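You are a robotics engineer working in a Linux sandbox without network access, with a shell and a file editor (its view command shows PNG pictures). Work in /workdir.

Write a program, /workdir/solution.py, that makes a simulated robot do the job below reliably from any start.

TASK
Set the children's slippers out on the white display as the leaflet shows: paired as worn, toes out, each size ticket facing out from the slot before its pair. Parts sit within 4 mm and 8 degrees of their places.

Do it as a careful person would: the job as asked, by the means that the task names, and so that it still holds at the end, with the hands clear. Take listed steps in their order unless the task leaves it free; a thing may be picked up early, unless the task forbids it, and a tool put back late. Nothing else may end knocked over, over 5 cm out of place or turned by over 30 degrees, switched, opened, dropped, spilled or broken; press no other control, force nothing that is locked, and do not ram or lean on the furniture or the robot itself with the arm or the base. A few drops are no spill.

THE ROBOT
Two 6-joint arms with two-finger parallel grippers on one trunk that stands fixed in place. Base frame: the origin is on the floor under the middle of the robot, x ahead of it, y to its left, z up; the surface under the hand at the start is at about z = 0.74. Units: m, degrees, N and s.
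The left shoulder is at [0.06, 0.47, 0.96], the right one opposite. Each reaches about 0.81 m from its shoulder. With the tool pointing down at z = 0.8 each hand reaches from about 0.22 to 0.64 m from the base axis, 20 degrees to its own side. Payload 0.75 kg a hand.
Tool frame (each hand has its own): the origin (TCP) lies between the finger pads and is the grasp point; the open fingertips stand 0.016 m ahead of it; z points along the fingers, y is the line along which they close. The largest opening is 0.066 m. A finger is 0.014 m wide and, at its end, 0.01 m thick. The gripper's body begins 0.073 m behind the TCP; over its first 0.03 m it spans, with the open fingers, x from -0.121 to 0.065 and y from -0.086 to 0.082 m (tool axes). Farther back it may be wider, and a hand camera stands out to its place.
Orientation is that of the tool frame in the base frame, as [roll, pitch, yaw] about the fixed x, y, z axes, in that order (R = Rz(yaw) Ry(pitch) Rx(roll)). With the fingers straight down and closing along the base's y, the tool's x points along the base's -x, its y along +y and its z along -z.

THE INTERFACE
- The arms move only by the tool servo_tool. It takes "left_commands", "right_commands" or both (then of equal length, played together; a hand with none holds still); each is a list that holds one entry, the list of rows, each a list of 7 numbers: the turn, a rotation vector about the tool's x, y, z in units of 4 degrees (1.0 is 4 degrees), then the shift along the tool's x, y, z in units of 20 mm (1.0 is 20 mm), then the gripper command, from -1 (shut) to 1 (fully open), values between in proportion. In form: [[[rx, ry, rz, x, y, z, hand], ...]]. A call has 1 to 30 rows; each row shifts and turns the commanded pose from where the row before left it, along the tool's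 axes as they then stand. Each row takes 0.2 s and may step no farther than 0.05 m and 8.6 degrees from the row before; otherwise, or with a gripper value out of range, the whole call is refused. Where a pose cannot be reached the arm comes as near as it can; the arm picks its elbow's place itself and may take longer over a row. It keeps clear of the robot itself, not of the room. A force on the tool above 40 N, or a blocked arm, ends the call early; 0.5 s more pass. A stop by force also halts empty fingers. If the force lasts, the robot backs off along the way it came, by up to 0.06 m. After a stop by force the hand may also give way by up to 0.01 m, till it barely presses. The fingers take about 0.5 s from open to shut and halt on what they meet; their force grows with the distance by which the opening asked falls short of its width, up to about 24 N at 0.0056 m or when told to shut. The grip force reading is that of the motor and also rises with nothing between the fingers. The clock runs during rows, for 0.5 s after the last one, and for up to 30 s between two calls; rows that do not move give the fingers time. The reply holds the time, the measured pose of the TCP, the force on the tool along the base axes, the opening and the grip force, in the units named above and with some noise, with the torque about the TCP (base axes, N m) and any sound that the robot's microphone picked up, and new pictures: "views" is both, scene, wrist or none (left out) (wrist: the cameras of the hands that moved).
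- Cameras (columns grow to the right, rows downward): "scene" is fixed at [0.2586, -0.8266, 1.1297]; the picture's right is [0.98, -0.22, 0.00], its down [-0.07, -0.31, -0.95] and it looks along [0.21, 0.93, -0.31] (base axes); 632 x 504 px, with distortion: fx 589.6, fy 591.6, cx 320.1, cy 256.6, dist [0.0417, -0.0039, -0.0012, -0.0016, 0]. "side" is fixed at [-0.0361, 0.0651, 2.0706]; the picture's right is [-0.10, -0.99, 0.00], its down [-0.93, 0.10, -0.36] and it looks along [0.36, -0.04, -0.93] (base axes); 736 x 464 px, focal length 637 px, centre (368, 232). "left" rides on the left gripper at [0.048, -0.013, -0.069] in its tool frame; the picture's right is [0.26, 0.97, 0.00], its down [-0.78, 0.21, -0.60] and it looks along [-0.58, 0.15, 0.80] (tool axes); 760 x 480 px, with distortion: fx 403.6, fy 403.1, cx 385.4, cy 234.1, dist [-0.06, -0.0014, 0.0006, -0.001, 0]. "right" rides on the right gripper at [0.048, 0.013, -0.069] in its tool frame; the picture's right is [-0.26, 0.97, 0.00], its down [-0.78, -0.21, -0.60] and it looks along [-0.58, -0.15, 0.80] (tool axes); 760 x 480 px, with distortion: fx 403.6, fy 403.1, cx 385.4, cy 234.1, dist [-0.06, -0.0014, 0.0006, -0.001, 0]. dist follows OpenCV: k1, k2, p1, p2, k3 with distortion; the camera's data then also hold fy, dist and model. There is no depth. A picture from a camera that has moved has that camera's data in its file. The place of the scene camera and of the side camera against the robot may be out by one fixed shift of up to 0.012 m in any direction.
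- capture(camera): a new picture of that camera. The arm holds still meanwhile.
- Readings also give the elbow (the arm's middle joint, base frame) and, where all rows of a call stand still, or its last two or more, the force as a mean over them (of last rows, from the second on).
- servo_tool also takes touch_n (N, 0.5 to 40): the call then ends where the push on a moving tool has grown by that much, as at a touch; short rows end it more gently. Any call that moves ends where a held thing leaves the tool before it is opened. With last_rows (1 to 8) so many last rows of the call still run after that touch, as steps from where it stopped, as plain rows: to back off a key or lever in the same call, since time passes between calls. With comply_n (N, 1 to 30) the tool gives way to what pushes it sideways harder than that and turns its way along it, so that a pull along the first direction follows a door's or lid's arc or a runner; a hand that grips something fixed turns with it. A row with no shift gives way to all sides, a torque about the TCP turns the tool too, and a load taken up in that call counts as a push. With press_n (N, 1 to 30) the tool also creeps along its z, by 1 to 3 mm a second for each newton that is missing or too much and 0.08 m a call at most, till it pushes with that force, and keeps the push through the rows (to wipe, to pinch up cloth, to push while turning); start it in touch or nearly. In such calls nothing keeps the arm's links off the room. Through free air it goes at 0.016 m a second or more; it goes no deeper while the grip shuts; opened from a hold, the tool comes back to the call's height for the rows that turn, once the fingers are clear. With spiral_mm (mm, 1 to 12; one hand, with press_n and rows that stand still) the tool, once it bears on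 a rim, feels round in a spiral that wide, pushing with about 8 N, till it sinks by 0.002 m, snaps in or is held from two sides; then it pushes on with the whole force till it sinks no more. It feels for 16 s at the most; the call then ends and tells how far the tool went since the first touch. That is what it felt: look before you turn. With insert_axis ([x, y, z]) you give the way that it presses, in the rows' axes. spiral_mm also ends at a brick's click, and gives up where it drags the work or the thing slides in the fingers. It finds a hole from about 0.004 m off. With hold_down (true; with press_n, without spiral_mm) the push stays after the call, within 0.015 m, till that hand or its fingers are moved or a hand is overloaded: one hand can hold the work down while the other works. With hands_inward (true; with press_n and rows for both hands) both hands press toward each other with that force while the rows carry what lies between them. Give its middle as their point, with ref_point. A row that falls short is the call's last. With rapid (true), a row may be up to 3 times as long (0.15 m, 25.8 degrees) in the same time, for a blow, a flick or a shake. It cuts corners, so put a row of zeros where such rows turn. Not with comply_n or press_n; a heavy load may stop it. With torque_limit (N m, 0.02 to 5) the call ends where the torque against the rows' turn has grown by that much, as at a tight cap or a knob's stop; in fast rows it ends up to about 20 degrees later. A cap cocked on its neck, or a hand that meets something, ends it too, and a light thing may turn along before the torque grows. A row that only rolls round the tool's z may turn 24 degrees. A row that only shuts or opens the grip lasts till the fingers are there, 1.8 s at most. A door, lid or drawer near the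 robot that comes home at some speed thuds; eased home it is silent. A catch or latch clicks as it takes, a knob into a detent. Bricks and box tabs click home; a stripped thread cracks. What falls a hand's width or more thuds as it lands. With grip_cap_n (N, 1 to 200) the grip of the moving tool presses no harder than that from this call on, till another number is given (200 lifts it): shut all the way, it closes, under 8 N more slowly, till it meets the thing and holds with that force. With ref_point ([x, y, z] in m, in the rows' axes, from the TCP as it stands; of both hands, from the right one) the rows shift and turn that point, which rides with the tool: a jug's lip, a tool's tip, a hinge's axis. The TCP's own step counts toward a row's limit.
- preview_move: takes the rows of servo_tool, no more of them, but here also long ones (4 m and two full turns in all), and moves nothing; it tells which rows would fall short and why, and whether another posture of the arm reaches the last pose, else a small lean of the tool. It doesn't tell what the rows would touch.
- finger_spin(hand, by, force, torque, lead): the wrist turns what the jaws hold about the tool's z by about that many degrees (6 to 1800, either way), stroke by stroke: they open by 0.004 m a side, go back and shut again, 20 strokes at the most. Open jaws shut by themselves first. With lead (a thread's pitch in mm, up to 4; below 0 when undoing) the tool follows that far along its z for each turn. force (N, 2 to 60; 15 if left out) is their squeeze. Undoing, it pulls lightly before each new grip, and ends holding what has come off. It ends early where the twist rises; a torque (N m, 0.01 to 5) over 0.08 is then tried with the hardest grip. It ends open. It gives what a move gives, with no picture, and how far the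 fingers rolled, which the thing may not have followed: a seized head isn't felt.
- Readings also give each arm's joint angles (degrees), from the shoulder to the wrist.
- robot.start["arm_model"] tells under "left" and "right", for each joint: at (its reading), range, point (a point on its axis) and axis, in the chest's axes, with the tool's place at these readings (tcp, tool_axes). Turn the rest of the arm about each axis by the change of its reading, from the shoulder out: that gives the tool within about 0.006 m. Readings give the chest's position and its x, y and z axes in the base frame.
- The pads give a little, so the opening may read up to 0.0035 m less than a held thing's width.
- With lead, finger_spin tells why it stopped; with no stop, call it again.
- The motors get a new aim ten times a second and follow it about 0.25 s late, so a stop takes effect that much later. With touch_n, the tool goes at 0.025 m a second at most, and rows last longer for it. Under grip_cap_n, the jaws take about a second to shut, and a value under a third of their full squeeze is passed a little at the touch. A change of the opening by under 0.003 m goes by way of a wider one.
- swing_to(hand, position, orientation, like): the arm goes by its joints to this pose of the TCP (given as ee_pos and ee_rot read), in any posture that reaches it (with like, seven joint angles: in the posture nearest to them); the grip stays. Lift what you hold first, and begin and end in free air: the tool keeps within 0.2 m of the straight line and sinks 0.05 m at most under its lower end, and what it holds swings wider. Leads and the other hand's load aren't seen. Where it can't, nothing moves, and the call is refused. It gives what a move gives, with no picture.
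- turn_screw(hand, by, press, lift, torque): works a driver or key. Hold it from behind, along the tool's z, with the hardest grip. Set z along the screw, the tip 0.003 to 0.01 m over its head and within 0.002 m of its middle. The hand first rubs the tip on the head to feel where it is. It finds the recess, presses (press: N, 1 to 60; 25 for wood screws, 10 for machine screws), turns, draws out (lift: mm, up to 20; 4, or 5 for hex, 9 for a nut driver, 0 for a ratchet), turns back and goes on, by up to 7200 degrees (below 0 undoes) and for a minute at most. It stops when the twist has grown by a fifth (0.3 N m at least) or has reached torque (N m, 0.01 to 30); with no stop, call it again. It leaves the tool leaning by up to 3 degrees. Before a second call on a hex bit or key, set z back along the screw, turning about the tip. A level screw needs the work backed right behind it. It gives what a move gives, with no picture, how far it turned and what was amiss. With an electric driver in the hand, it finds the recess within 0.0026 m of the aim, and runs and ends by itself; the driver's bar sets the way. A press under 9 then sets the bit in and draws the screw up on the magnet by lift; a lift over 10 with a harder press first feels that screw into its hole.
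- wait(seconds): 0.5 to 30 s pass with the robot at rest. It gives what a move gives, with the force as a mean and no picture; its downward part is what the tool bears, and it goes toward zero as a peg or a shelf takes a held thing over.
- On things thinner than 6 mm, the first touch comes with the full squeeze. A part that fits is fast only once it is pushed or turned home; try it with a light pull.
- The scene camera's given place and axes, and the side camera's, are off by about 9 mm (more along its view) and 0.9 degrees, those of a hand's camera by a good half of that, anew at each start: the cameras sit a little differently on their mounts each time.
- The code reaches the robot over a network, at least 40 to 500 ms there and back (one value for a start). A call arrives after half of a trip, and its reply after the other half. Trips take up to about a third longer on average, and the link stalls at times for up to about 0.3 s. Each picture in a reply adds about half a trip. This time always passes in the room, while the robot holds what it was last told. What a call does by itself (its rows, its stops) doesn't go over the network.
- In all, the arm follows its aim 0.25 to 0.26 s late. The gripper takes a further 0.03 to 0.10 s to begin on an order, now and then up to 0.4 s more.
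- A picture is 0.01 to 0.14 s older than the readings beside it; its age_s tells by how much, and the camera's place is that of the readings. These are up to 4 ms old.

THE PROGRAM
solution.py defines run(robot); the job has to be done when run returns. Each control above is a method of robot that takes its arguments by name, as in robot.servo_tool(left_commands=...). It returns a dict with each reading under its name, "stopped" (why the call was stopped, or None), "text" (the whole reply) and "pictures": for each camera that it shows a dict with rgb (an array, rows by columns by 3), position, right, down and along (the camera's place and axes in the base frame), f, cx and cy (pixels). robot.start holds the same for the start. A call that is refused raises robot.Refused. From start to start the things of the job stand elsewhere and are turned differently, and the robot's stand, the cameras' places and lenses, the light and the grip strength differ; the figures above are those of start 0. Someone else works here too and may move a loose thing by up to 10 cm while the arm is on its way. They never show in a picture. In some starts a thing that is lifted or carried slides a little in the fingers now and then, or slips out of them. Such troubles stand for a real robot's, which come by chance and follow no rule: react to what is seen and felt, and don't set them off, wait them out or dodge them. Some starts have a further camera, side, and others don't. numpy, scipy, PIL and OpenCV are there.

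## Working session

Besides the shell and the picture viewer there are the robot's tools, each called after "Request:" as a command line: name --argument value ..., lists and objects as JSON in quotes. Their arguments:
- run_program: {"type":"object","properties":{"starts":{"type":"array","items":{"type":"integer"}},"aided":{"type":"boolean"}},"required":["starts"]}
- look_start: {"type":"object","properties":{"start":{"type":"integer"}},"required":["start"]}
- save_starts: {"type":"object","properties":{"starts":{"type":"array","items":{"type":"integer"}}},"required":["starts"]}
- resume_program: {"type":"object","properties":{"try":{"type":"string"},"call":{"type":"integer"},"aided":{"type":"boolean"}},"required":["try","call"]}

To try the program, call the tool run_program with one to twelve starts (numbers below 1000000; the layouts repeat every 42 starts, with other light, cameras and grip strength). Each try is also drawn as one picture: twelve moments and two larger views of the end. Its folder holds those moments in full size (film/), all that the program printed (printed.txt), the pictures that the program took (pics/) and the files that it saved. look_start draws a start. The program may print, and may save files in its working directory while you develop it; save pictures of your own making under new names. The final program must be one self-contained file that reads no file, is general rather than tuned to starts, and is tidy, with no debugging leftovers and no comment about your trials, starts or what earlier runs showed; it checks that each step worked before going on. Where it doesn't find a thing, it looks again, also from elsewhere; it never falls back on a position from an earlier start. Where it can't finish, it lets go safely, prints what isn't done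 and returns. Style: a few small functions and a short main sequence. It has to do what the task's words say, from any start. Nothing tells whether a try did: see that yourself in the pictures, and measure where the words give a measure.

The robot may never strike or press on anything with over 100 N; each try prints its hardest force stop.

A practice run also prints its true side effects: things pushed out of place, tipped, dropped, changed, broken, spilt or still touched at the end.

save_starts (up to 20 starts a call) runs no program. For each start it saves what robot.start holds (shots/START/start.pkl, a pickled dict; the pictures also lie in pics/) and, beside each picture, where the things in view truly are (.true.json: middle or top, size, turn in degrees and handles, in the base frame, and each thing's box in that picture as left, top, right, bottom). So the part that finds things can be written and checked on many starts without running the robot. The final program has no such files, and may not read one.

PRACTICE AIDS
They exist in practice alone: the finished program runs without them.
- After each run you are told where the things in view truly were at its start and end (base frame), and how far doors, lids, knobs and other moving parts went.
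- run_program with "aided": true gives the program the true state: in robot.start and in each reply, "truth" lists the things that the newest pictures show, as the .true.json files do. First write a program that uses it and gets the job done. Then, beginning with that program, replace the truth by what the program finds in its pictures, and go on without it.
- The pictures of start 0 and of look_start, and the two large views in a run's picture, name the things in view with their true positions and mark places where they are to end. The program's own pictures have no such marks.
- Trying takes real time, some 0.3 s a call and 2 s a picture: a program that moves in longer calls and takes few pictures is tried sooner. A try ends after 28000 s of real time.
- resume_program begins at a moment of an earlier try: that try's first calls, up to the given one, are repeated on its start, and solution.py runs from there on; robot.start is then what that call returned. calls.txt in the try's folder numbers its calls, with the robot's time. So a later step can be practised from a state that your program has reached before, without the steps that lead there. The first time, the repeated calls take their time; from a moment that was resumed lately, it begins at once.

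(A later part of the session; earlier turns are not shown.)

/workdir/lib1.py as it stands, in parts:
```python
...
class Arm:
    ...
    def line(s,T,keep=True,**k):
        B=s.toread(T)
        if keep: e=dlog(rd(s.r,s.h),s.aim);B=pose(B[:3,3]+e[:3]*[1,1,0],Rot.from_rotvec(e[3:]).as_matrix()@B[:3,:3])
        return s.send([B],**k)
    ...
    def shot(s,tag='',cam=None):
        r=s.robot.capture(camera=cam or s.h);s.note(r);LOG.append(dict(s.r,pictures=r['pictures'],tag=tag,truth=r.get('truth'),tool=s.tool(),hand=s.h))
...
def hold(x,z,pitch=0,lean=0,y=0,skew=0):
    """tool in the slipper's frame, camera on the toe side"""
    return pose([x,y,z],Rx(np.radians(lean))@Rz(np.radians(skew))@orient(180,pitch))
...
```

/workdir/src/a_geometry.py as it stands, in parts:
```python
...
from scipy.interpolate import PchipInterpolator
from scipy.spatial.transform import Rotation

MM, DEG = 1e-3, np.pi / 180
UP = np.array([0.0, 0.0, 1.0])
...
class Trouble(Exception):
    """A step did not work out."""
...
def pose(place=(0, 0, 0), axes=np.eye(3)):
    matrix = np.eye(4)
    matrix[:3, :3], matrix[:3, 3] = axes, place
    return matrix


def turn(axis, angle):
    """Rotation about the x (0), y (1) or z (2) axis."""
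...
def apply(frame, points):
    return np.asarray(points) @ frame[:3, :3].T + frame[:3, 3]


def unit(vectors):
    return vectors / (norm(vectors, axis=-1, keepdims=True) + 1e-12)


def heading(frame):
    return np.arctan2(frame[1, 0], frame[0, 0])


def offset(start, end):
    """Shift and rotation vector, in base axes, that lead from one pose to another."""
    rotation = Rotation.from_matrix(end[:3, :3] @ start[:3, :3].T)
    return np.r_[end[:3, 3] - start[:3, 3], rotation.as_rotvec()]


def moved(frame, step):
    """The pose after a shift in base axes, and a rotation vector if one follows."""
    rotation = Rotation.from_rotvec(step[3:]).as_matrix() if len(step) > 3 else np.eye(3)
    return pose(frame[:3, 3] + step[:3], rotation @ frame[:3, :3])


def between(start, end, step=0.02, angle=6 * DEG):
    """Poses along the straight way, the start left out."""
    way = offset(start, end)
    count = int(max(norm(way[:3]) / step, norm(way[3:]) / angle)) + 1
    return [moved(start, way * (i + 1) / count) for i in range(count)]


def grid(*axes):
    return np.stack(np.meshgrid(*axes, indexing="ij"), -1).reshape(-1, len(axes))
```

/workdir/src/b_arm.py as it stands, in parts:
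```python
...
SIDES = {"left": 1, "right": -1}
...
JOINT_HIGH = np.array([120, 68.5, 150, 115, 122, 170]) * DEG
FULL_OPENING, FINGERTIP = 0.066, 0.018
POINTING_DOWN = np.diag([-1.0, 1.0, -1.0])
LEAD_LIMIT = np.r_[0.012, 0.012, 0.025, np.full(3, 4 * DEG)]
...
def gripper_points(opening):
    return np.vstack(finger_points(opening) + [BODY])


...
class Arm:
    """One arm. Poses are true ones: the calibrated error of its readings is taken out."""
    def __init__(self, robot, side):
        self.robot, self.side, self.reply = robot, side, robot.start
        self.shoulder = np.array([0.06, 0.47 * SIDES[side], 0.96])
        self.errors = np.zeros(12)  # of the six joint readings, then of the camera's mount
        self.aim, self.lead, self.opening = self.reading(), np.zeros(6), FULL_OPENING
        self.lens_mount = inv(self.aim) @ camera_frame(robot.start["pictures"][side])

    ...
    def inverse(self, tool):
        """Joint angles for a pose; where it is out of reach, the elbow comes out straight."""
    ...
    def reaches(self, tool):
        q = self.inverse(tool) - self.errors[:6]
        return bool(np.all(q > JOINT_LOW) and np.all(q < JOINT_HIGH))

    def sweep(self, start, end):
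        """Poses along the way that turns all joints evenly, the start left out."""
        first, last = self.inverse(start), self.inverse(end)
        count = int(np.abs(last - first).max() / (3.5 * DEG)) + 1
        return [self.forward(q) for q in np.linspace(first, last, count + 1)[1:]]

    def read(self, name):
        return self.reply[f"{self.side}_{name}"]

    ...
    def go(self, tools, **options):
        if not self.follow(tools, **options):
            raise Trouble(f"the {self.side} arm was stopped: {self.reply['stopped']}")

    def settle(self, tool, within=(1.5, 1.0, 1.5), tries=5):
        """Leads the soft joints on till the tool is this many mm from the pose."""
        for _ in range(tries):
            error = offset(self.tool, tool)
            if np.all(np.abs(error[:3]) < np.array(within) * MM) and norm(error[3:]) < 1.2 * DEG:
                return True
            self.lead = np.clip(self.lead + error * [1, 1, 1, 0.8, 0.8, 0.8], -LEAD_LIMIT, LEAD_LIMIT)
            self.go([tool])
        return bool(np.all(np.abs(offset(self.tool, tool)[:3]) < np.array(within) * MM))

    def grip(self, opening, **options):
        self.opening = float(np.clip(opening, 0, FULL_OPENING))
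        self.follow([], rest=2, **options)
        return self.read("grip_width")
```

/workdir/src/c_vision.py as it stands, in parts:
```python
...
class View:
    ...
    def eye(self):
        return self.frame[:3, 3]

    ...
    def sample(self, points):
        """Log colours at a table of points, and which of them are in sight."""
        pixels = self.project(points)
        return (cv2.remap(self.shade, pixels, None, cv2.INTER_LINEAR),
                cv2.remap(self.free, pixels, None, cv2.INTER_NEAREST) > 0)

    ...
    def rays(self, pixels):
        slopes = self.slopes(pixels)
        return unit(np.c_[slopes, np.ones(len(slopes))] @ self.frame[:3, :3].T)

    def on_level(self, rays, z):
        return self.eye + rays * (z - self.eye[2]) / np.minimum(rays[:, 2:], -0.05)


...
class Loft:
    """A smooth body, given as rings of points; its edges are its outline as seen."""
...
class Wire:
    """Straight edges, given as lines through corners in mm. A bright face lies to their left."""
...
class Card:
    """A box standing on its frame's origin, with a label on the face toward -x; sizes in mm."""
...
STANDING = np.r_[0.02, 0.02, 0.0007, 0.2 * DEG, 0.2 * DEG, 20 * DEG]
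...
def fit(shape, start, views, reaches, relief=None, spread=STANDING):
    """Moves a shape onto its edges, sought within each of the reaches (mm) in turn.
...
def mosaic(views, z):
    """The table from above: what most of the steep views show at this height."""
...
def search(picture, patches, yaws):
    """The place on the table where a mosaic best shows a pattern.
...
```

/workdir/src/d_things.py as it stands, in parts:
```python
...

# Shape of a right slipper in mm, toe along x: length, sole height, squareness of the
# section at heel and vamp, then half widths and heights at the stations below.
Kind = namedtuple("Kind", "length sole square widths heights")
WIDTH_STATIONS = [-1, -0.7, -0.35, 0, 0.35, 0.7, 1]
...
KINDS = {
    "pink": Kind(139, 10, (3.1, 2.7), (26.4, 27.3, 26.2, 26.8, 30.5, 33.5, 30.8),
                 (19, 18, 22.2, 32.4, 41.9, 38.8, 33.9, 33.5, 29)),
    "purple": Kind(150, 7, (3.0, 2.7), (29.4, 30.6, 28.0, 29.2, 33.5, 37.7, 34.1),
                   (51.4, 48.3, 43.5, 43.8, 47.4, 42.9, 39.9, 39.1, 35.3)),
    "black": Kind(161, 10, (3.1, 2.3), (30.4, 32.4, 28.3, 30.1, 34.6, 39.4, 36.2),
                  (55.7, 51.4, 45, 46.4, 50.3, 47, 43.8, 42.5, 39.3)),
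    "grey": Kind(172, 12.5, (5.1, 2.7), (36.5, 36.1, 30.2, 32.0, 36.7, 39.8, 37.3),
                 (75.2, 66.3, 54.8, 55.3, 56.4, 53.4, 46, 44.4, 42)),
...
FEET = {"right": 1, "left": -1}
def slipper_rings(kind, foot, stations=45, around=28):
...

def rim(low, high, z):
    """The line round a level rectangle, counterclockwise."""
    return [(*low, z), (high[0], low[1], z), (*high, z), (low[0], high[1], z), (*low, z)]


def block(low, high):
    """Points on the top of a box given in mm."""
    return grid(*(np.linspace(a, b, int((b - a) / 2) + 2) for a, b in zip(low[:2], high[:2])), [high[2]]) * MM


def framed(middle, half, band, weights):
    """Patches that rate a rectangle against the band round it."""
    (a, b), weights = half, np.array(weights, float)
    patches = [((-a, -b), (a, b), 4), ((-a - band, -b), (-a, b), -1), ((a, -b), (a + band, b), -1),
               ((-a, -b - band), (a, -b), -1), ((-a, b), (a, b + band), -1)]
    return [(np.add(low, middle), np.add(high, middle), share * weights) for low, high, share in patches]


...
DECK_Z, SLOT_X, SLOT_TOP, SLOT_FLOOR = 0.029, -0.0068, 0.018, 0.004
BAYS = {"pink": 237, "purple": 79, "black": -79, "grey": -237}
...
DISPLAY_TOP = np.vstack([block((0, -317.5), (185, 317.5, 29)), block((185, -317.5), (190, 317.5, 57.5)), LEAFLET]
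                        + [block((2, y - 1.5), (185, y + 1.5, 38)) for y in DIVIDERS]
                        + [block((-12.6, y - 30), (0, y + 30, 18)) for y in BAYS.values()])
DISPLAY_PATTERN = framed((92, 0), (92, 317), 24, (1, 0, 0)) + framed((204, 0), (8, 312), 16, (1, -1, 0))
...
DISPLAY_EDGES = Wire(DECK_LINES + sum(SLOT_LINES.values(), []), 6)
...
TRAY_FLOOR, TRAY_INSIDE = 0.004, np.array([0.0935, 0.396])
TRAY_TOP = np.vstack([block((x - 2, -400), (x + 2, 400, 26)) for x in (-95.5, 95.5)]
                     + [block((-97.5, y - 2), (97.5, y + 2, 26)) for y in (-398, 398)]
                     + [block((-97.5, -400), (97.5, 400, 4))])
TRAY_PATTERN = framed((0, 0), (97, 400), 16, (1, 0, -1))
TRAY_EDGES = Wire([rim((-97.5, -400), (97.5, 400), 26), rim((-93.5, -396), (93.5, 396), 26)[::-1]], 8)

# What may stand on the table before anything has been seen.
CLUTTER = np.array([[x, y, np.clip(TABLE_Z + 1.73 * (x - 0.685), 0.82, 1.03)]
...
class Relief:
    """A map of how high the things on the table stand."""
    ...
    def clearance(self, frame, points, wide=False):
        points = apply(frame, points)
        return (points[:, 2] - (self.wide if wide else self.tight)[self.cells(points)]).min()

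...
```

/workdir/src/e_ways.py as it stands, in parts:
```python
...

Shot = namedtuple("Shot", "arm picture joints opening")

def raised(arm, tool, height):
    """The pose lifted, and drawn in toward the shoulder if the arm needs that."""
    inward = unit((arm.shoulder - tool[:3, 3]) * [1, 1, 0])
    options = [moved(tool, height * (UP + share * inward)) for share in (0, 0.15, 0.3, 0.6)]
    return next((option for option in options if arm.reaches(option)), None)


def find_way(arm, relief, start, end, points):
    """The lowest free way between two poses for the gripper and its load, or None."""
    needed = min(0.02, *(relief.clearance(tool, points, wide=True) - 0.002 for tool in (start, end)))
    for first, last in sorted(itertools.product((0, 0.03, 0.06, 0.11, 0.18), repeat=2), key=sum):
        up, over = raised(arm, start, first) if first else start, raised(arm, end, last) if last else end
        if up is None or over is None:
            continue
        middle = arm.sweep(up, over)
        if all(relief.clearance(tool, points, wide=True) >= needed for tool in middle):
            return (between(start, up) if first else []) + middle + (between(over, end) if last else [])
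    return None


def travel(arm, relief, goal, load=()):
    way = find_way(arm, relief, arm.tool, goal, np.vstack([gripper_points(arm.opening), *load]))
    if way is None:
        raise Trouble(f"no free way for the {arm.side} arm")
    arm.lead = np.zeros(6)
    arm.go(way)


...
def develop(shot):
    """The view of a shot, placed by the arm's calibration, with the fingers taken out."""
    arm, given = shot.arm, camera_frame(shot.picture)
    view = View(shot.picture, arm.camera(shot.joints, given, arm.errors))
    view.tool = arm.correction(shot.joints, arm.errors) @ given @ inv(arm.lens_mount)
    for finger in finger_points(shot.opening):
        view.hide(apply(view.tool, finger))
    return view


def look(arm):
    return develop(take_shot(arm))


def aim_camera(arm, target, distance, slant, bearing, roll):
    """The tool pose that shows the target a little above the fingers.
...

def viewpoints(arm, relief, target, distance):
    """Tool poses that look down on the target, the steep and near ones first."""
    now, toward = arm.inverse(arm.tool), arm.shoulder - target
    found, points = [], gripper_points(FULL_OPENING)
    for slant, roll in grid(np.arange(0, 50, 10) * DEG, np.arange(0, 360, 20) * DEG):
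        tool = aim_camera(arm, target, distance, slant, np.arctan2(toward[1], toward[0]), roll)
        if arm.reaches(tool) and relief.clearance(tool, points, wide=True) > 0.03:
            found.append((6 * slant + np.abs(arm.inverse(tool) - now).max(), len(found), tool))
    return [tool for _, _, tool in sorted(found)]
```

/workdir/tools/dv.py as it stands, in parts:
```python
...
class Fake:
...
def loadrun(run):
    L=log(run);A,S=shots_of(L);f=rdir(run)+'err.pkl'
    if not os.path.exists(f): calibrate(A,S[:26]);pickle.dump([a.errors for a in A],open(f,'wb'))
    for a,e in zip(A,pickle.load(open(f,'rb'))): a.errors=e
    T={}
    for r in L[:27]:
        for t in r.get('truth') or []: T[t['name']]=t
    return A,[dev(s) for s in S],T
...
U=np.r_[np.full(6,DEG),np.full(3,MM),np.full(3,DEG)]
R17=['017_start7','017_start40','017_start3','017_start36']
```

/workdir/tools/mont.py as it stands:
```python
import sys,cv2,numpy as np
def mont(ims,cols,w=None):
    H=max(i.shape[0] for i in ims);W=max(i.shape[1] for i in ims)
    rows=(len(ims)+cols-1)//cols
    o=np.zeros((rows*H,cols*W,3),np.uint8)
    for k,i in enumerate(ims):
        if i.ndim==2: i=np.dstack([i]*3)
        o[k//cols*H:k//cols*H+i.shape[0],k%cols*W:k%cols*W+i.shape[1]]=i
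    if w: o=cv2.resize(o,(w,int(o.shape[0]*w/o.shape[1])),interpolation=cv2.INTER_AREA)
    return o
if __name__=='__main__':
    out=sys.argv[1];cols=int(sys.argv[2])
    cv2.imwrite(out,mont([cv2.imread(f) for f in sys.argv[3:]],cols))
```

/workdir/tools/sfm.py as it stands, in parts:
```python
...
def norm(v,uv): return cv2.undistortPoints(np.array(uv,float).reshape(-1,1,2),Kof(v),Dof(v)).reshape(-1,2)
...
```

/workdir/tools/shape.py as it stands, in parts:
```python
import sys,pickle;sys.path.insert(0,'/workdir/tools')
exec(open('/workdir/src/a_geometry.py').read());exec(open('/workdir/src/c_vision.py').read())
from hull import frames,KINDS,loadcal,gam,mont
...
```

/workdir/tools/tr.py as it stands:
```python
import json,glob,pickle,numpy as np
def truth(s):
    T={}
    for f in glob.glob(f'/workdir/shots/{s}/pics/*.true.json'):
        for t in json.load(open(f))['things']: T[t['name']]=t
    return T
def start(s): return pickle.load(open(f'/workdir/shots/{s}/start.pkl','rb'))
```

```bash
cd /workdir; python3 - <<'E'
s=open('/workdir/src/d_things.py').read()
s=s.replace('''def rim(low''','''SLIPPERS = {(kind, foot): Loft(slipper_rings(KINDS[kind], foot)) for kind in KINDS for foot in FEET}
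SKINS = {(kind, foot): slipper_rings(KINDS[kind], foot, 120, 100).reshape(-1, 3) for kind, foot in SLIPPERS}
DISC = np.array([-0.036, 0.0, 0.013])  # green in a right slipper, red in a left one


def rim(low''')
s=s.replace('''# What may stand''','''# Other things stand beyond the tray's ends.
NEIGHBOURS = np.vstack([block((-150, 420), (100, 600, 35)), block((-150, -700), (500, -500, 62))])

# A ticket's frame: in the middle of its lower edge, the print toward -x. The holder's is turned alike.
TICKET = Card((3, 50, 42), ((-21.3, 14.6), (21.3, 27.1)))
TICKET_TOP = block((-1.5, -25), (1.5, 25, 42))
HOLDER_SLOTS = [pose([x * MM, 0, 0.006]) for x in (-54, -18, 18, 54)]
HOLDER_TOP = np.vstack([block((-72, -40), (72, 40, 6))] + [block((x - 6, -30), (x + 6, 30, 20)) for x in (-54, -18, 18, 54)])
HOLDER_PATTERN = framed((-10, 0), (72, 40), 16, (1, 0, -1))
HOLDER_EDGES = Wire([rim((-72, -40), (72, 40), 6)] + [rim((x - 6.3, -30), (x + 6.3, 30), 20) for x in (-54, -18, 18, 54)], 3)

# What may stand''')
# rim is needed by Card: keep it with the geometry
a=s.index('def rim(low');b=s.index('def block(low')
rim=s[a:b];s=s[:a]+s[b:]
open('/workdir/src/d_things.py','w').write(s)
s=open('/workdir/src/a_geometry.py').read()
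open('/workdir/src/a_geometry.py','w').write(s+'\n\n'+rim.rstrip()+'\n')
E
cat > src/g_scene.py <<'E'


# ---------------------------------------------------------------- finding things

SEEN = 0.55  # the least support for a thing that counts as found


class Scene:
    """Where things are. Slippers go by (kind, foot), tickets by (kind, "ticket")."""

    def __init__(self):
        self.display = self.tray = self.holder = None
        self.things = {}

    def relief(self, without=None):
        clouds = [apply(frame, SKINS.get(key, TICKET_TOP)) for key, frame in self.things.items() if key != without]
        fixtures = (self.display, DISPLAY_TOP), (self.tray, TRAY_TOP), (self.tray, NEIGHBOURS), (self.holder, HOLDER_TOP)
        return Relief(clouds + [apply(frame, points) for frame, points in fixtures if frame is not None])

    def standing(self, place, yaw):
        """The pose of a thing that stands there: on the deck, in the tray or on the table."""
        x, y, _ = apply(inv(self.display), place)
        if 0 < x < 0.185 and abs(y) < 0.317:
            base, level = self.display, DECK_Z
        else:
            inside = np.all(np.abs(apply(inv(self.tray), place)[:2]) < TRAY_INSIDE)
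            base, level = self.tray, TRAY_FLOOR * inside
        return base @ pose([*apply(inv(base), place)[:2], level], turn(2, yaw - heading(base)))

    def goal(self, key):
        kind, part = key
        if part == "ticket":
            return self.display @ pose([SLOT_X, BAYS[kind] * MM, SLOT_FLOOR])
        return self.display @ pose([0.0925, (BAYS[kind] + 37.5 * FEET[part]) * MM, DECK_Z],
                                   turn(2, np.pi + FEET[part] * KINDS[kind].skew * DEG))


def nearest(views, place, count):
    """The views that show a place best: steep and from close by."""
    showing = [view for view in views if view.sample(place[None, None])[1].all()]
    return sorted(showing, key=lambda view: norm((view.eye - place) * [2, 2, 1]))[:count]


def best_fit(shape, starts, views, reaches, relief=None, spread=STANDING):
    return max((fit(shape, start, views, reaches, relief, spread) for start in starts), key=lambda found: found.support)


def find_fixture(views, picture, pattern, edges, yaws, relief=None):
    seed = search(picture, pattern, yaws * DEG)
    starts = [seed @ pose(shift * MM) for shift in grid((-10, 0, 10), (-5, 5), [0])]
    found = best_fit(edges, starts, views, (8, 5, 3), relief, STANDING * [1, 1, 3, 1, 1, 1])
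    return fit(edges, found.frame, views, (3, 2, 1.5), relief, STANDING * [1, 1, 3, 2, 2, 1])


def discs(scene, views, foot):
    """Places where the coloured mark of this foot shows."""
    places = []
    for view in views:
        red, green, blue = np.moveaxis(view.shade, 2, 0)
        mask = green - np.maximum(red, blue) > 0.13 if foot == "right" else 2 * np.minimum(red - green, 1) - np.abs(green - blue) > 0.85
        mask = cv2.morphologyEx(mask.astype(np.uint8) & view.free, cv2.MORPH_CLOSE, np.ones((7, 7)))
        _, _, boxes, middles = cv2.connectedComponentsWithStats(mask)
        for (_, _, width, height, area), ray in zip(boxes[1:], view.rays(middles)[1:]):
            place = view.on_level(ray[None], 0.77)[0]
            place = view.on_level(ray[None], scene.standing(place, 0)[2, 3] + DISC[2])[0]
            pixel = norm(place - view.eye) / view.lens[0, 0] / MM
            if area * pixel ** 2 > 45 and max(width, height) * pixel < 34 and ray[2] < -0.7 and place[0] < scene.display[0, 3] + 0.19:
                places.append((area * pixel ** 2, place))
    kept = []
    for _, place in sorted(places, key=lambda entry: -entry[0]):
        if all(norm(place - other) > 0.025 for other in kept):
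            kept.append(place)
    return kept


def slipper_at(scene, views, key, disc, relief):
    """The best fit of a slipper that has its mark at this place."""
    shape, views = SLIPPERS[key], nearest(views, disc, 5)
    starts = [scene.standing(disc - turn(2, yaw) @ DISC, yaw) for yaw in np.arange(0, 360, 15) * DEG]
    rough = sorted((fit(shape, start, views[:2], (12, 6), relief) for start in starts), key=lambda found: -found.support)
    return best_fit(shape, [found.frame for found in rough[:3]], views, (8, 5, 3, 2), relief)


def track(scene, key, views, reaches=(7, 4, 2.5, 1.5)):
    """Corrects the place of a thing from new views, and tells whether it was there."""
    shape, relief = SLIPPERS.get(key, TICKET), scene.relief(key)
    found = fit(shape, scene.things[key], views, reaches, relief)
    if found.support > SEEN:
        scene.things[key] = found.frame
    return found.support > SEEN


def find_slippers(scene, views):
    """Follows the slippers that are known, and seeks the others by their marks."""
    for key in SLIPPERS:
        if key in scene.things and not track(scene, key, nearest(views, scene.things[key][:3, 3] + 0.04 * UP, 5)):
            del scene.things[key]
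    relief = scene.relief()
    for foot in FEET:
        missing = [(kind, foot) for kind in KINDS if (kind, foot) not in scene.things]
        taken = [apply(frame, DISC) for key, frame in scene.things.items() if key in SLIPPERS]
        marks = [disc for disc in discs(scene, views, foot) if all(norm(disc - other) > 0.03 for other in taken)]
        fits = [(slipper_at(scene, views, key, disc, relief), key) for key in missing for disc in marks]
        for found, key in sorted(fits, key=lambda entry: -entry[0].support):
            free = all(norm(offset(found.frame, other)[:3]) > 0.04 for other in scene.things.values())
            if found.support > SEEN and free and key not in scene.things:
                scene.things[key] = found.frame
E
python3 - <<'E'
s=open('/workdir/src/d_things.py').read()
s=s.replace('"length sole square widths heights"','"length sole skew square widths heights"').replace('Kind(139, 10,','Kind(139, 10, -2.8,').replace('Kind(150, 7,','Kind(150, 7, -4,').replace('Kind(161, 10,','Kind(161, 10, -1.3,').replace('Kind(172, 12.5,','Kind(172, 12.5, -0.4,')
s=s.replace('''length, sole height, squareness of the
# section at heel and vamp, then''','''length, sole height, degrees that it is askew when
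# set straight, squareness of the section at heel and vamp, then''')
open('/workdir/src/d_things.py','w').write(s)
E
cat > /tmp/i.py <<'E'
exec(open('/workdir/tools/dv.py').read())
def tp(T,k,f):
    t=next(t for n,t in T.items() if k in n and f+'-foot' in n and 'small' in n);return pose([*t['centre'][:2],.744],turn(2,np.radians(t['yaw']-90)))
SC={}
for run in R17:
    A,V,T=loadrun(run);t=time.time();S=Scene();M=mosaic(V,.755)
    f=find_fixture(V,mosaic(V,.77),DISPLAY_PATTERN,DISPLAY_EDGES,np.arange(-6,7,1.5));S.display=f.frame;print('disp',offset(np.eye(4),f.frame)/U[6:],f.support)
    f=find_fixture(V,M,TRAY_PATTERN,TRAY_EDGES,np.arange(-9,10,1.5));S.tray=f.frame;print('tray',offset(np.eye(4),f.frame)/U[6:],f.support)
    f=find_fixture(V,M,HOLDER_PATTERN,HOLDER_EDGES,np.arange(-90,90,6));S.holder=f.frame;print('hold',offset(np.eye(4),f.frame)/U[6:],f.support,T['ticket holder']['centre'],T['ticket holder']['yaw'],time.time()-t)
    rel=S.relief()
    for foot in FEET:
        for d in discs(S,V,foot):
            k=min(KINDS,key=lambda k:norm(apply(tp(T,k,foot),DISC)-d));print(foot,k,round(norm(apply(tp(T,k,foot),DISC)-d)*1e3),np.array([slipper_at(S,V,(q,foot),d,rel).support for q in KINDS]))
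    print(time.time()-t)
E
python3 /tmp/i.py
```

```text
disp [562.79 125.91 738.99  -0.16  -0.     0.15] 0.9538294634901882
tray [428.77  60.51 738.77  -0.04   0.22  -0.39] 0.8973697629603757
hold [ 628.84 -286.96  738.81    0.11    0.21  -11.28] 0.7859847336110151 [0.627, -0.288, 0.75] -101.0 5.872776508331299
right black 2 [0.61 0.69 0.8  0.63]
right pink 5 [0.83 0.54 0.52 0.4 ]
right grey 5 [0.57 0.61 0.62 0.81]
right purple 2 [0.67 0.81 0.56 0.38]
left black 145 [0.4  0.35 0.31 0.36]
left pink 4 [0.79 0.6  0.6  0.36]
left black 3 [0.6  0.76 0.79 0.53]
left grey 7 [0.63 0.67 0.7  0.8 ]
left purple 2 [0.65 0.8  0.72 0.43]
17.624850749969482
disp [518.24 168.14 739.23  -0.05  -0.16  -0.67] 0.9584763347323726
tray [391.89  87.16 738.88  -0.06   0.18   1.96] 0.9007944795685069
hold [ 662.41 -253.21  739.57    0.07    0.07  -22.47] 0.7558994372020036 [0.662, -0.245, 0.75] -112.0 5.99739933013916
right purple 380 [0.24 0.33 0.32 0.3 ]
right black 8 [0.63 0.77 0.82 0.5 ]
right pink 8 [0.8  0.58 0.54 0.4 ]
right purple 7 [0.68 0.85 0.68 0.58]
right grey 2 [0.54 0.64 0.6  0.79]
left black 8 [0.53 0.77 0.81 0.51]
left black 155 [0.32 0.59 0.52 0.5 ]
left pink 8 [0.86 0.49 0.43 0.42]
left purple 8 [0.61 0.83 0.66 0.39]
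left grey 7 [0.64 0.67 0.68 0.8 ]
19.780258417129517
disp [512.83  72.86 737.22   0.32   0.25  -0.28] 0.9226911461789854
tray [386.75  -3.33 737.18   0.05   0.29   0.89] 0.8563964925557669
hold [ 675.46 -363.14  733.84   -0.15    0.08   -8.99] 0.7252868523867452 [0.678, -0.359, 0.75] -99.0 6.3219544887542725
right pink 4 [0.84 0.53 0.54 0.5 ]
right grey 6 [0.61 0.66 0.66 0.81]
right black 3 [0.53 0.71 0.83 0.64]
right purple 4 [0.71 0.82 0.75 0.51]
left black 146 [0.41 0.41 0.38 0.34]
left purple 3 [0.61 0.76 0.59 0.39]
left pink 4 [0.84 0.5  0.5  0.47]
left black 3 [0.56 0.72 0.8  0.67]
left grey 4 [0.65 0.69 0.68 0.81]
21.67545485496521
disp [564.04  70.51 738.3    0.18   0.02  -0.37] 0.9008876344820691
tray [434.36   2.61 738.45   0.     0.32  -2.24] 0.886207297651226
hold [ 712.29 -347.89  737.1    -0.09   -0.05   -5.53] 0.7078925455077191 [0.714, -0.341, 0.75] -95.0 7.312538385391235
right pink 4 [0.81 0.5  0.5  0.34]
right black 4 [0.58 0.67 0.81 0.59]
right purple 3 [0.69 0.81 0.57 0.42]
right grey 5 [0.57 0.66 0.67 0.82]
left purple 4 [0.62 0.72 0.49 0.47]
left black 132 [0.42 0.46 0.42 0.37]
left pink 5 [0.82 0.67 0.56 0.33]
left grey 5 [0.6  0.65 0.65 0.76]
left black 4 [0.55 0.62 0.83 0.64]
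26.27092933654785
```

```bash
cd /workdir; cat > /tmp/j.py <<'E'
exec(open('/workdir/tools/dv.py').read())
SC={}
for run in R17:
    A,V,T=loadrun(run);t=time.time();S=Scene();M=mosaic(V,.755)
    S.display=find_fixture(V,mosaic(V,.77),DISPLAY_PATTERN,DISPLAY_EDGES,np.arange(-6,7,1.5)).frame
    S.tray=find_fixture(V,M,TRAY_PATTERN,TRAY_EDGES,np.arange(-9,10,1.5)).frame
    S.holder=find_fixture(V,M,HOLDER_PATTERN,HOLDER_EDGES,np.arange(-90,90,6)).frame
    find_slippers(S,V);SC[run]=S.__dict__
    def col(P,W):
        o=[v.sample(P[None]) for v in W];return np.median(np.vstack([s[m] for s,m in o]),0) if sum(m.sum() for s,m in o) else np.zeros(3)
    for a in A:
        W=[v for v in V if v.side==a.side];white=col(apply(S.display,grid(np.arange(20,170,10),np.arange(-300,300,10),[29])*MM),W)
        print(run,a.side,'white',white,' '.join('%s%s'%(k[0][:2],col(apply(F,SLIPPERS[k].points[25:35,3:11].reshape(-1,3)),nearest(W,F[:3,3],3))-white) for k,F in S.things.items() if k[1]=='left' and nearest(W,F[:3,3],3)))
    print('  tickets',[col(apply(S.holder@s,grid([-1.5],[-22,-20,-18,18,20,22],[30,33,36,39])*MM),nearest(W,S.holder[:3,3],3))-white for s in HOLDER_SLOTS])
    for i,s in enumerate(HOLDER_SLOTS): S.things[i,'ticket']=S.holder@s
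    for i,n in enumerate(('purple','grey','pink','black')):
        f=fit(TICKET,S.things[i,'ticket'],nearest(V,S.holder[:3,3],4),(3,2,1.5),S.relief((i,'ticket')));print('  ',n,offset(S.things[i,'ticket'],f.frame)/U[6:],f.support,f.count)
    print('  skew',[(k[0],round(((heading(F)-heading(S.tray))/DEG+90)%180-90,1)*FEET[k[1]],(apply(inv(S.tray),F[:3,3])*1e3).round(1)[:2].tolist()) for k,F in sorted(S.things.items(),key=str) if k in SLIPPERS])
pickle.dump(SC,open('/workdir/sc17.pkl','wb'))
E
python3 /tmp/j.py 2>&1 | sed 's/np.float64//g'
```

```text
017_start7 left white [5.08 5.19 5.29] pu[-0.8  -0.83 -0.72] bl[-1.32 -1.35 -1.41] pi[-0.04 -0.29 -0.24]
017_start7 right white [5.24 5.33 5.43] gr[-0.46 -0.48 -0.48] pu[-0.77 -0.81 -0.69] pi[-0.08 -0.33 -0.28]
  tickets [array([-0.85, -1.02, -0.71], dtype=float32), array([-0.89, -0.93, -0.91], dtype=float32), array([-0.52, -0.84, -0.8 ], dtype=float32), array([-1.65, -1.72, -1.72], dtype=float32)]
   purple [ 0.32 -0.07 -0.11  0.    0.01 -0.02] 0.9328735751716136 503
   grey [ 0.42  0.01  0.06  0.    0.01 -0.16] 0.9426632854633902 653
   pink [ 0.53  0.18  0.12  0.01  0.   -0.15] 0.9083882265765015 532
   black [ 0.74  0.24 -0.11 -0.   -0.   -0.11] 0.9587972308618281 456
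  skew [('black', (3.4), [-13.0, 331.6]), ('black', (-0.8), [-0.1, -145.1]), ('grey', (-0.8), [0.4, -339.8]), ('grey', (-0.3), [-0.3, 146.2]), ('pink', (-5.0), [0.2, -48.9]), ('pink', (-4.6), [0.5, 242.5]), ('purple', (-1.0), [-0.5, 47.7]), ('purple', (-3.5), [-0.1, -243.2])]
017_start40 left white [5.05 5.09 5.14] pi[-0.14 -0.38 -0.35] pu[-0.76 -0.8  -0.69] bl[-1.31 -1.34 -1.36] gr[-5.05 -5.09 -5.14]
017_start40 right white [5.08 5.11 5.15] pi[ 0.01 -0.24 -0.19] pu[-0.69 -0.76 -0.65] gr[-0.4  -0.42 -0.42]
  tickets [array([-0.9 , -1.08, -0.71], dtype=float32), array([-0.94, -0.98, -0.96], dtype=float32), array([-0.5 , -0.82, -0.76], dtype=float32), array([-1.55, -1.65, -1.65], dtype=float32)]
   purple [ 0.77 -0.13  0.   -0.    0.   -0.01] 0.935123911729484 338
   grey [ 0.79 -0.09  0.07 -0.    0.   -0.27] 0.9411648757387308 452
   pink [ 0.54 -0.18  0.07  0.   -0.   -0.25] 0.8943392965998606 500
   black [ 0.5  -0.17 -0.08  0.   -0.   -0.37] 0.9529566672336639 477
  skew [('black', (-2.9), [-0.4, 339.6]), ('black', (-1.4), [0.5, -145.1]), ('grey', (-0.9), [0.5, -339.3]), ('grey', (-0.4), [-0.2, 146.1]), ('pink', (-3.4), [-0.0, -48.0]), ('pink', (-2.8), [0.4, 242.8]), ('purple', (-1.5), [-0.0, 48.1]), ('purple', (-3.4), [0.2, -242.8])]
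017_start3 left white [5.13 5.17 5.22] pi[-0.07 -0.31 -0.27] bl[-1.32 -1.36 -1.4 ] pu[-0.82 -0.84 -0.73]
017_start3 right white [5.06 5.13 5.19] pi[-0.06 -0.31 -0.27] gr[-0.44 -0.46 -0.46] pu[-0.76 -0.8  -0.68]
  tickets [array([-0.8 , -0.98, -0.6 ], dtype=float32), array([-0.93, -0.97, -0.95], dtype=float32), array([-0.54, -0.87, -0.8 ], dtype=float32), array([-1.65, -1.73, -1.74], dtype=float32)]
   purple [ 0.16 -0.14  0.2   0.01  0.02  0.06] 0.900896377481721 672
   grey [ 0.46 -0.16  0.24  0.    0.02  0.1 ] 0.9118401245481337 605
   pink [-0.5  -0.24  0.    0.01  0.03 -0.48] 0.8163191077389946 449
   black [ 0.59  0.08 -0.04 -0.   -0.   -0.31] 0.9421328224605433 330
  skew [('black', (-2.2), [-0.6, 339.2]), ('black', (-1.3), [0.3, -144.3]), ('grey', (-1.9), [-0.2, -338.2]), ('grey', (-0.3), [-0.3, 146.1]), ('pink', (-3.1), [0.7, -46.5]), ('pink', (-2.4), [0.5, 242.5]), ('purple', (-1.9), [0.6, 48.6]), ('purple', (-3.1), [-0.1, -242.3])]
017_start36 left white [5.16 5.23 5.29] bl[-1.3  -1.35 -1.4 ] pi[-0.04 -0.29 -0.24] pu[-0.82 -0.85 -0.74]
017_start36 right white [5.17 5.18 5.21] pi[-0.07 -0.31 -0.28] gr[-0.38 -0.4  -0.4 ] pu[-0.76 -0.79 -0.68]
  tickets [array([-0.82, -1.  , -0.6 ], dtype=float32), array([-0.92, -0.96, -0.94], dtype=float32), array([-0.52, -0.86, -0.78], dtype=float32), array([-1.68, -1.73, -1.71], dtype=float32)]
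   purple [ 0.38 -0.23  0.1   0.    0.02  0.23] 0.8684180550564603 536
   grey [-0.27 -0.31 -0.37  0.   -0.01 -0.75] 0.8402555600641196 522
   pink [-0.35 -0.42 -0.45  0.   -0.    0.02] 0.8562122636892526 495
   black [ 0.21 -0.25 -0.06  0.    0.   -0.64] 0.9206874592530545 410
  skew [('black', (-2.2), [-1.1, 340.1]), ('black', (-1.7), [0.5, -145.1]), ('grey', (-1.4), [-0.8, -338.6]), ('grey', (-0.9), [-1.2, 146.0]), ('pink', (-7.9), [20.0, -41.9]), ('pink', (-3.0), [0.6, 242.6]), ('purple', (-1.2), [0.2, 48.0]), ('purple', (-4.0), [-0.6, -242.6])]
```

```bash
cd /workdir; df -h . | tail -1; python3 - <<'E'
s=open('/workdir/src/d_things.py').read()
s=s.replace('Kind(139, 10, -2.8,','Kind(139, 10, -3,').replace('Kind(150, 7, -4,','Kind(150, 7, -2.5,').replace('Kind(161, 10, -1.3,','Kind(161, 10, -1.8,').replace('Kind(172, 12.5, -0.4,','Kind(172, 12.5, -0.8,')
s=s.replace('''in a left one
''','''in a left one
# Log colours against the white of the deck.
SLIPPER_COLOURS = {"pink": (-0.06, -0.31, -0.27), "purple": (-0.78, -0.81, -0.7),
                   "black": (-1.31, -1.35, -1.39), "grey": (-0.42, -0.44, -0.44)}
TICKET_COLOURS = {"pink": (-0.52, -0.85, -0.79), "purple": (-0.84, -1.02, -0.66),
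                  "black": (-1.63, -1.71, -1.71), "grey": (-0.92, -0.96, -0.94)}
''')
s=s.replace('''HOLDER_SLOTS =''','''TICKET_GROUND = grid([-1.5], [-22, -20, -18, 18, 20, 22], [30, 33, 36, 39]) * MM
HOLDER_SLOTS =''')
open('/workdir/src/d_things.py','w').write(s)

s=open('/workdir/src/b_arm.py').read()
s=s.replace("""        self.aim, self.lead, self.opening =""","""        self.white = np.zeros(3, np.float32)  # the log colour of the deck in its camera
        self.aim, self.lead, self.opening =""")
s=s.replace("count = int(np.abs(last - first).max() / (3.5 * DEG)) + 1","count = int(np.abs((last - first) / JOINT_STEP).max()) + 1")
s=s.replace("FULL_OPENING, FINGERTIP =","JOINT_STEP = np.array([3.5, 3.5, 4.5, 6, 6, 7]) * DEG\nFULL_OPENING, FINGERTIP =")
a=s.index('    def settle');b=s.index('    def grip(')
s=s[:a]+'''    def approach(self, tool, away, gaps, within=0.001):
        """Comes to a pose from one direction, by stages this many mm before it.

        At each stage the command is led on by what the soft joints lag. At the last two this is
        repeated till the tool is on the line.
        """
        for stage, gap in enumerate(gaps):
            goal = moved(tool, gap * MM * away)
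            self.go(between(self.tool, goal))
            for _ in range(4 * (stage >= len(gaps) - 2)):
                error = offset(self.tool, goal)
                error[:3] -= away * (away @ error[:3])
                if norm(error[:3]) < within and norm(error[3:]) < 1.5 * DEG:
                    break
                self.lead_on(error)
                self.go([goal])
            if stage < len(gaps) - 1:
                self.lead_on(offset(self.tool, goal))

    def lead_on(self, error):
        self.lead = np.clip(self.lead + error * [1, 1, 1, 0.8, 0.8, 0.8], -LEAD_LIMIT, LEAD_LIMIT)

'''+s[b:]
open('/workdir/src/b_arm.py','w').write(s)

s=open('/workdir/src/e_ways.py').read()
s=s.replace("(0, 0.15, 0.3, 0.6)","(0, 0.08, 0.16, 0.3, 0.6)")
a=s.index('def find_way');b=s.index('def travel')
s=s[:a]+'''def backed(tool, distance=0.07):
    return tool @ pose([0, 0, -distance])


def find_way(arm, relief, start, end, points):
    """The lowest free way, up, across and down, for the gripper and its load, or None."""
    for first, last in sorted(itertools.product((0, 0.03, 0.05, 0.07, 0.09, 0.12, 0.18), repeat=2), key=sum):
        up, over = raised(arm, start, first) if first else start, raised(arm, end, last) if last else end
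        if up is None or over is None or min(relief.clearance(tool, points, wide=True) for tool in (up, over)) < HEADROOM:
            continue
        middle = arm.sweep(up, over)
        if all(relief.clearance(tool, points, wide=True) >= HEADROOM for tool in middle):
            return (between(start, up) + [up] if first else []) + middle + ([over] + between(over, end) if last else [])
    return None


'''+s[b:]
s=s.replace('Shot = namedtuple','HEADROOM = 0.026\nShot = namedtuple')
s=s.replace("    view.tool = arm.corr","    view.shade -= arm.white\n    view.tool = arm.corr")
a=s.index('def viewpoints')
s=s[:a]+'''def viewpoints(arm, relief, frame, distance):
    """Tool poses that look down on a thing along its length, the steep and near ones first."""
    target, now = frame[:3, 3] + 0.025 * UP, arm.inverse(arm.tool)
    toward, found, points = arm.shoulder - target, [], gripper_points(FULL_OPENING)
    for slant, roll in grid(np.arange(0, 60, 10) * DEG, np.arange(0, 360, 20) * DEG):
        tool = aim_camera(arm, target, distance, slant, np.arctan2(toward[1], toward[0]), heading(frame) + roll)
        if arm.reaches(tool) and relief.clearance(tool, points, wide=True) > HEADROOM:
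            found.append((4 * slant + abs(np.sin(roll)) + 0.5 * np.abs(arm.inverse(tool) - now).max(), len(found), tool))
    return [tool for _, _, tool in sorted(found)]


def look_at(arm, relief, frame, distance=0.21):
    choices = viewpoints(arm, relief, frame, distance)
    if not choices:
        raise Trouble(f"the {arm.side} arm has no view of that place")
    arm.opening = FULL_OPENING
    travel(arm, relief, choices[0])
    arm.go([], rest=2)
    return look(arm)
'''
open('/workdir/src/e_ways.py','w').write(s)

s=open('/workdir/src/g_scene.py').read()
s=s.replace('SEEN = 0.55','SEEN = 0.6')
s=s.replace('''def find_fixture''','''def colour_at(views, points):
    samples = [shade[seen] for shade, seen in (view.sample(points[None]) for view in views)]
    return np.median(np.vstack(samples), axis=0) if sum(map(len, samples)) > 8 else None


def kind_of(colour, colours):
    """The kind whose colour is nearest, if any is near; the hue counts for more than the light."""
    errors = {kind: colour - other for kind, other in colours.items()}
    gaps = {kind: abs(error.mean()) + 2.5 * norm(error - error.mean()) for kind, error in errors.items()}
    return min(gaps, key=gaps.get) if min(gaps.values()) < 0.5 else None


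def is_slipper(key, found, views):
    colour = colour_at(views, apply(found.frame, SLIPPERS[key].points[22:34, 3:11].reshape(-1, 3)))
    return found.support > SEEN and colour is not None and kind_of(colour, SLIPPER_COLOURS) == key[0]


def find_fixture''')
s=s.replace('''    found = fit(shape, scene.things[key], views, reaches, relief)
    if found.support > SEEN:
        scene.things[key] = found.frame
    return found.support > SEEN
''','''    found = fit(shape, scene.things[key], views, reaches, relief)
    there = is_slipper(key, found, views) if key in SLIPPERS else found.support > SEEN
    if there:
        scene.things[key] = found.frame
    return there
''')
s=s.replace("if found.support > SEEN and free and key not in scene.things:","if key not in scene.things and free and is_slipper(key, found, nearest(views, found.frame[:3, 3], 5)):")
s+='''

def find_tickets(scene, views):
    """Seeks the tickets in the holder's and the display's slots."""
    for kind in KINDS:
        scene.things.pop((kind, "ticket"), None)
    relief = scene.relief()
    for start in [scene.holder @ slot for slot in HOLDER_SLOTS] + [scene.goal((kind, "ticket")) for kind in KINDS]:
        near = nearest([view for view in views if apply(inv(start), view.eye)[0] < -0.04], start[:3, 3] + 0.035 * UP, 4)
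        found, colour = fit(TICKET, start, near, (4, 2.5, 1.5), relief), colour_at(near, apply(start, TICKET_GROUND))
        if found.support > SEEN and colour is not None and kind_of(colour, TICKET_COLOURS):
            scene.things[kind_of(colour, TICKET_COLOURS), "ticket"] = found.frame
            relief = scene.relief()


def find_display(scene, arms, shots):
    views = [develop(shot) for shot in shots]
    found = find_fixture(views, mosaic(views, 0.77), DISPLAY_PATTERN, DISPLAY_EDGES, np.arange(-9, 10, 1.5))
    if found.support < 0.7:
        raise Trouble("the display was not found")
    scene.display = found.frame
    deck = apply(scene.display, grid(np.arange(20, 170, 10), np.arange(-300, 300, 10), [DECK_Z / MM]) * MM)
    for arm in arms:
        arm.white += colour_at([view for view, shot in zip(views, shots) if shot.arm is arm], deck)


def find_things(scene, views):
    """Finds all that is loose."""
    picture = mosaic(views, 0.755)
    tray = find_fixture(views, picture, TRAY_PATTERN, TRAY_EDGES, np.arange(-30, 31, 1.5))
    if tray.support < SEEN:
        raise Trouble("the tray was not found")
    scene.tray = tray.frame
    scene.holder = find_fixture(views, picture, HOLDER_PATTERN, HOLDER_EDGES, np.arange(-90, 90, 6)).frame
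    find_slippers(scene, views)
    find_tickets(scene, views)
'''
open('/workdir/src/g_scene.py','w').write(s)
E
cat > src/h_plan.py <<'E'


# ---------------------------------------------------------------- planning

Hold = namedtuple("Hold", "frame opening cost")  # frame: of the tool, in that of the thing
Leg = namedtuple("Leg", "arm hold place")
# Where the fingertips take a slipper (x, z), and its width there; mm.
WAISTS = {"pink": (0, 15, 55), "purple": (0, 21, 58), "black": (-3, 25, 59), "grey": (-10, 29, 59)}
TIP = pose([-0.002, 0, -FINGERTIP])


def slipper_holds(kind):
    """Grips across the waist: from the toe's side or the heel's, pitched that way and leaning aside."""
    x, z, width = np.array(WAISTS[kind]) * MM
    holds = []
    for end, pitch, lean in grid((1, -1), (0, 12, 24, 34, 42), np.arange(-36, 37, 6)):
        if end == 1 or (pitch <= 24 and abs(lean) <= 18):
            slanted = turn(2, np.pi * (end == 1)) @ turn(1, -pitch * DEG) @ POINTING_DOWN
            frame = pose([x + 0.004 * (pitch > 30), 0, 0.018], turn(0, lean * DEG)) @ pose([0, 0, z - 0.018], slanted) @ TIP
            holds.append(Hold(frame, min(width + 0.009, FULL_OPENING), (pitch / 35) ** 2 + (lean / 16) ** 2 + 0.2 * (end < 0)))
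    return holds


def usable(arm, relief, place, hold, points):
    tool = place @ hold.frame
    return (arm.reaches(tool) and arm.reaches(backed(tool))
            and all(relief.clearance(backed(tool, gap), points) > 0.001 for gap in (0, 0.015, 0.035)))


def plan(arms, relief, start, goal, holds, stops):
    """The cheapest legs that bring a thing to its goal, by way of some stops where it is gripped anew."""
    grips = [(arm, hold) for arm in arms for hold in holds]
    points, places = gripper_points(holds[0].opening + 0.002), [start, goal]

    def costs(place):
        return [hold.cost + 3 if usable(arm, relief, place, hold, points) else np.inf for arm, hold in grips]

    table = np.array([costs(place) for place in places])
    if table.max(0).min() > 6 and np.isfinite(table.min(1)).all():
        places += stops
        table = np.vstack([table] + [costs(place) for place in stops])
    legs = np.maximum(table[:, None], table[None])
    totals, before = dijkstra(np.where(np.isfinite(legs.min(2)), legs.min(2), 0), indices=0, return_predecessors=True)
    route, node = [], 1
    while np.isfinite(totals[1]) and node:
        route.insert(0, Leg(*grips[legs[before[node], node].argmin()], places[node]))
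        node = before[node]
    return totals[1], route


def slipper_stops(scene, relief, key):
    """Free places in the tray, with room for the fingers."""
    body = SLIPPERS[key].points[::2].reshape(-1, 3)
    outline = body * [1, 1, 0] + 0.005 * unit(body * [1, 1, 0]) + body * [0, 0.2, 0]
    spots = [scene.tray @ pose([0, y, TRAY_FLOOR], turn(2, yaw)) for y, yaw in grid(np.arange(-0.345, 0.35, 0.015), (0, np.pi))]
    return [spot for spot in spots if relief.clearance(spot, outline) > -0.003]


def plan_slipper(scene, arms, key, goal):
    relief = scene.relief(key)
    return plan(arms, relief, scene.things[key], goal, slipper_holds(key[0]), slipper_stops(scene, relief, key))


def room_taken(scene, key):
    """How much dearer the other slipper of the pair is to set down once this one stands."""
E
sed -i '/^def room_taken/,$d' src/h_plan.py; sed -i 's/^from scipy.spatial.transform/from scipy.sparse.csgraph import dijkstra\n&/' src/a_geometry.py
cat > /tmp/k.py <<'E'
exec(open('/workdir/tools/dv.py').read())
def tp(T,k,f):
    t=next(t for n,t in T.items() if k in n and f+'-foot' in n and 'small' in n);return pose([*t['centre'][:2],.744],turn(2,np.radians(t['yaw']-90)))
def fake(s):
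    T=truth(s);S=Scene();t=T['long carton tray'];S.tray=pose([*t['centre'][:2],.74],turn(2,np.radians(t['yaw']+90)))
    S.display=pose(S.tray[:3,3]+[.134,.075,0]);t=T['ticket holder'];S.holder=pose([*t['centre'][:2],.74],turn(2,np.radians(t['yaw']+90)))
    for k in SLIPPERS: S.things[k]=tp(T,*k)
    for k,h in zip(('purple','grey','pink','black'),HOLDER_SLOTS): S.things[k,'ticket']=S.holder@h
    return S,[Arm(Fake(start(s)),h) for h in SIDES]
def hd(h):
    z=h.frame[:3,2];return '%d/%d'%(round(np.degrees(np.arcsin(-z[0]))),round(np.degrees(np.arctan2(z[1],-z[2]))))
if __name__=='__main__':
  for s in eval(sys.argv[1]):
    try: S,A=fake(s)
    except Exception as e: print(s,'no truth');continue
    t=time.time();o=[]
    for pair in (('pink','purple'),('black','grey')):
        todo=[(k,f) for k in pair for f in FEET]
        while todo:
            P={k:plan_slipper(S,A,k,S.goal(k)) for k in todo};k=min(P,key=lambda k:P[k][0]);todo.remove(k)
            o.append(k[0][:2]+k[1][0].upper()+':'+'>'.join(l.arm.side[0]+hd(l.hold) for l in P[k][1])+('' if P[k][1] else 'FAIL'));S.things[k]=S.goal(k)
    print(s,S.tray[:2,3],' '.join(o),round(time.time()-t))
E
python3 /tmp/k.py "[0,7,21,27,36,40,15,23]"
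```

```text
/dev/vda        252G  3.0G   79G   4% /
0 [0.39 0.  ] piR:l0/0 puL:l24/0 piL:l12/-12 puR:r0/0>l12/0 grL:r12/0 grR:l0/0>r24/0 blR:r0/0>l34/6 blL:l0/0>r34/-6 29
7 [0.43 0.06] piR:l12/0 puL:l24/0 piL:l12/-12 puR:r12/0>l12/0 grL:r34/0 blR:l34/6 blL:FAIL grR:FAIL 10
21 no truth
27 no truth
36 no truth
40 no truth
15 no truth
23 no truth
```

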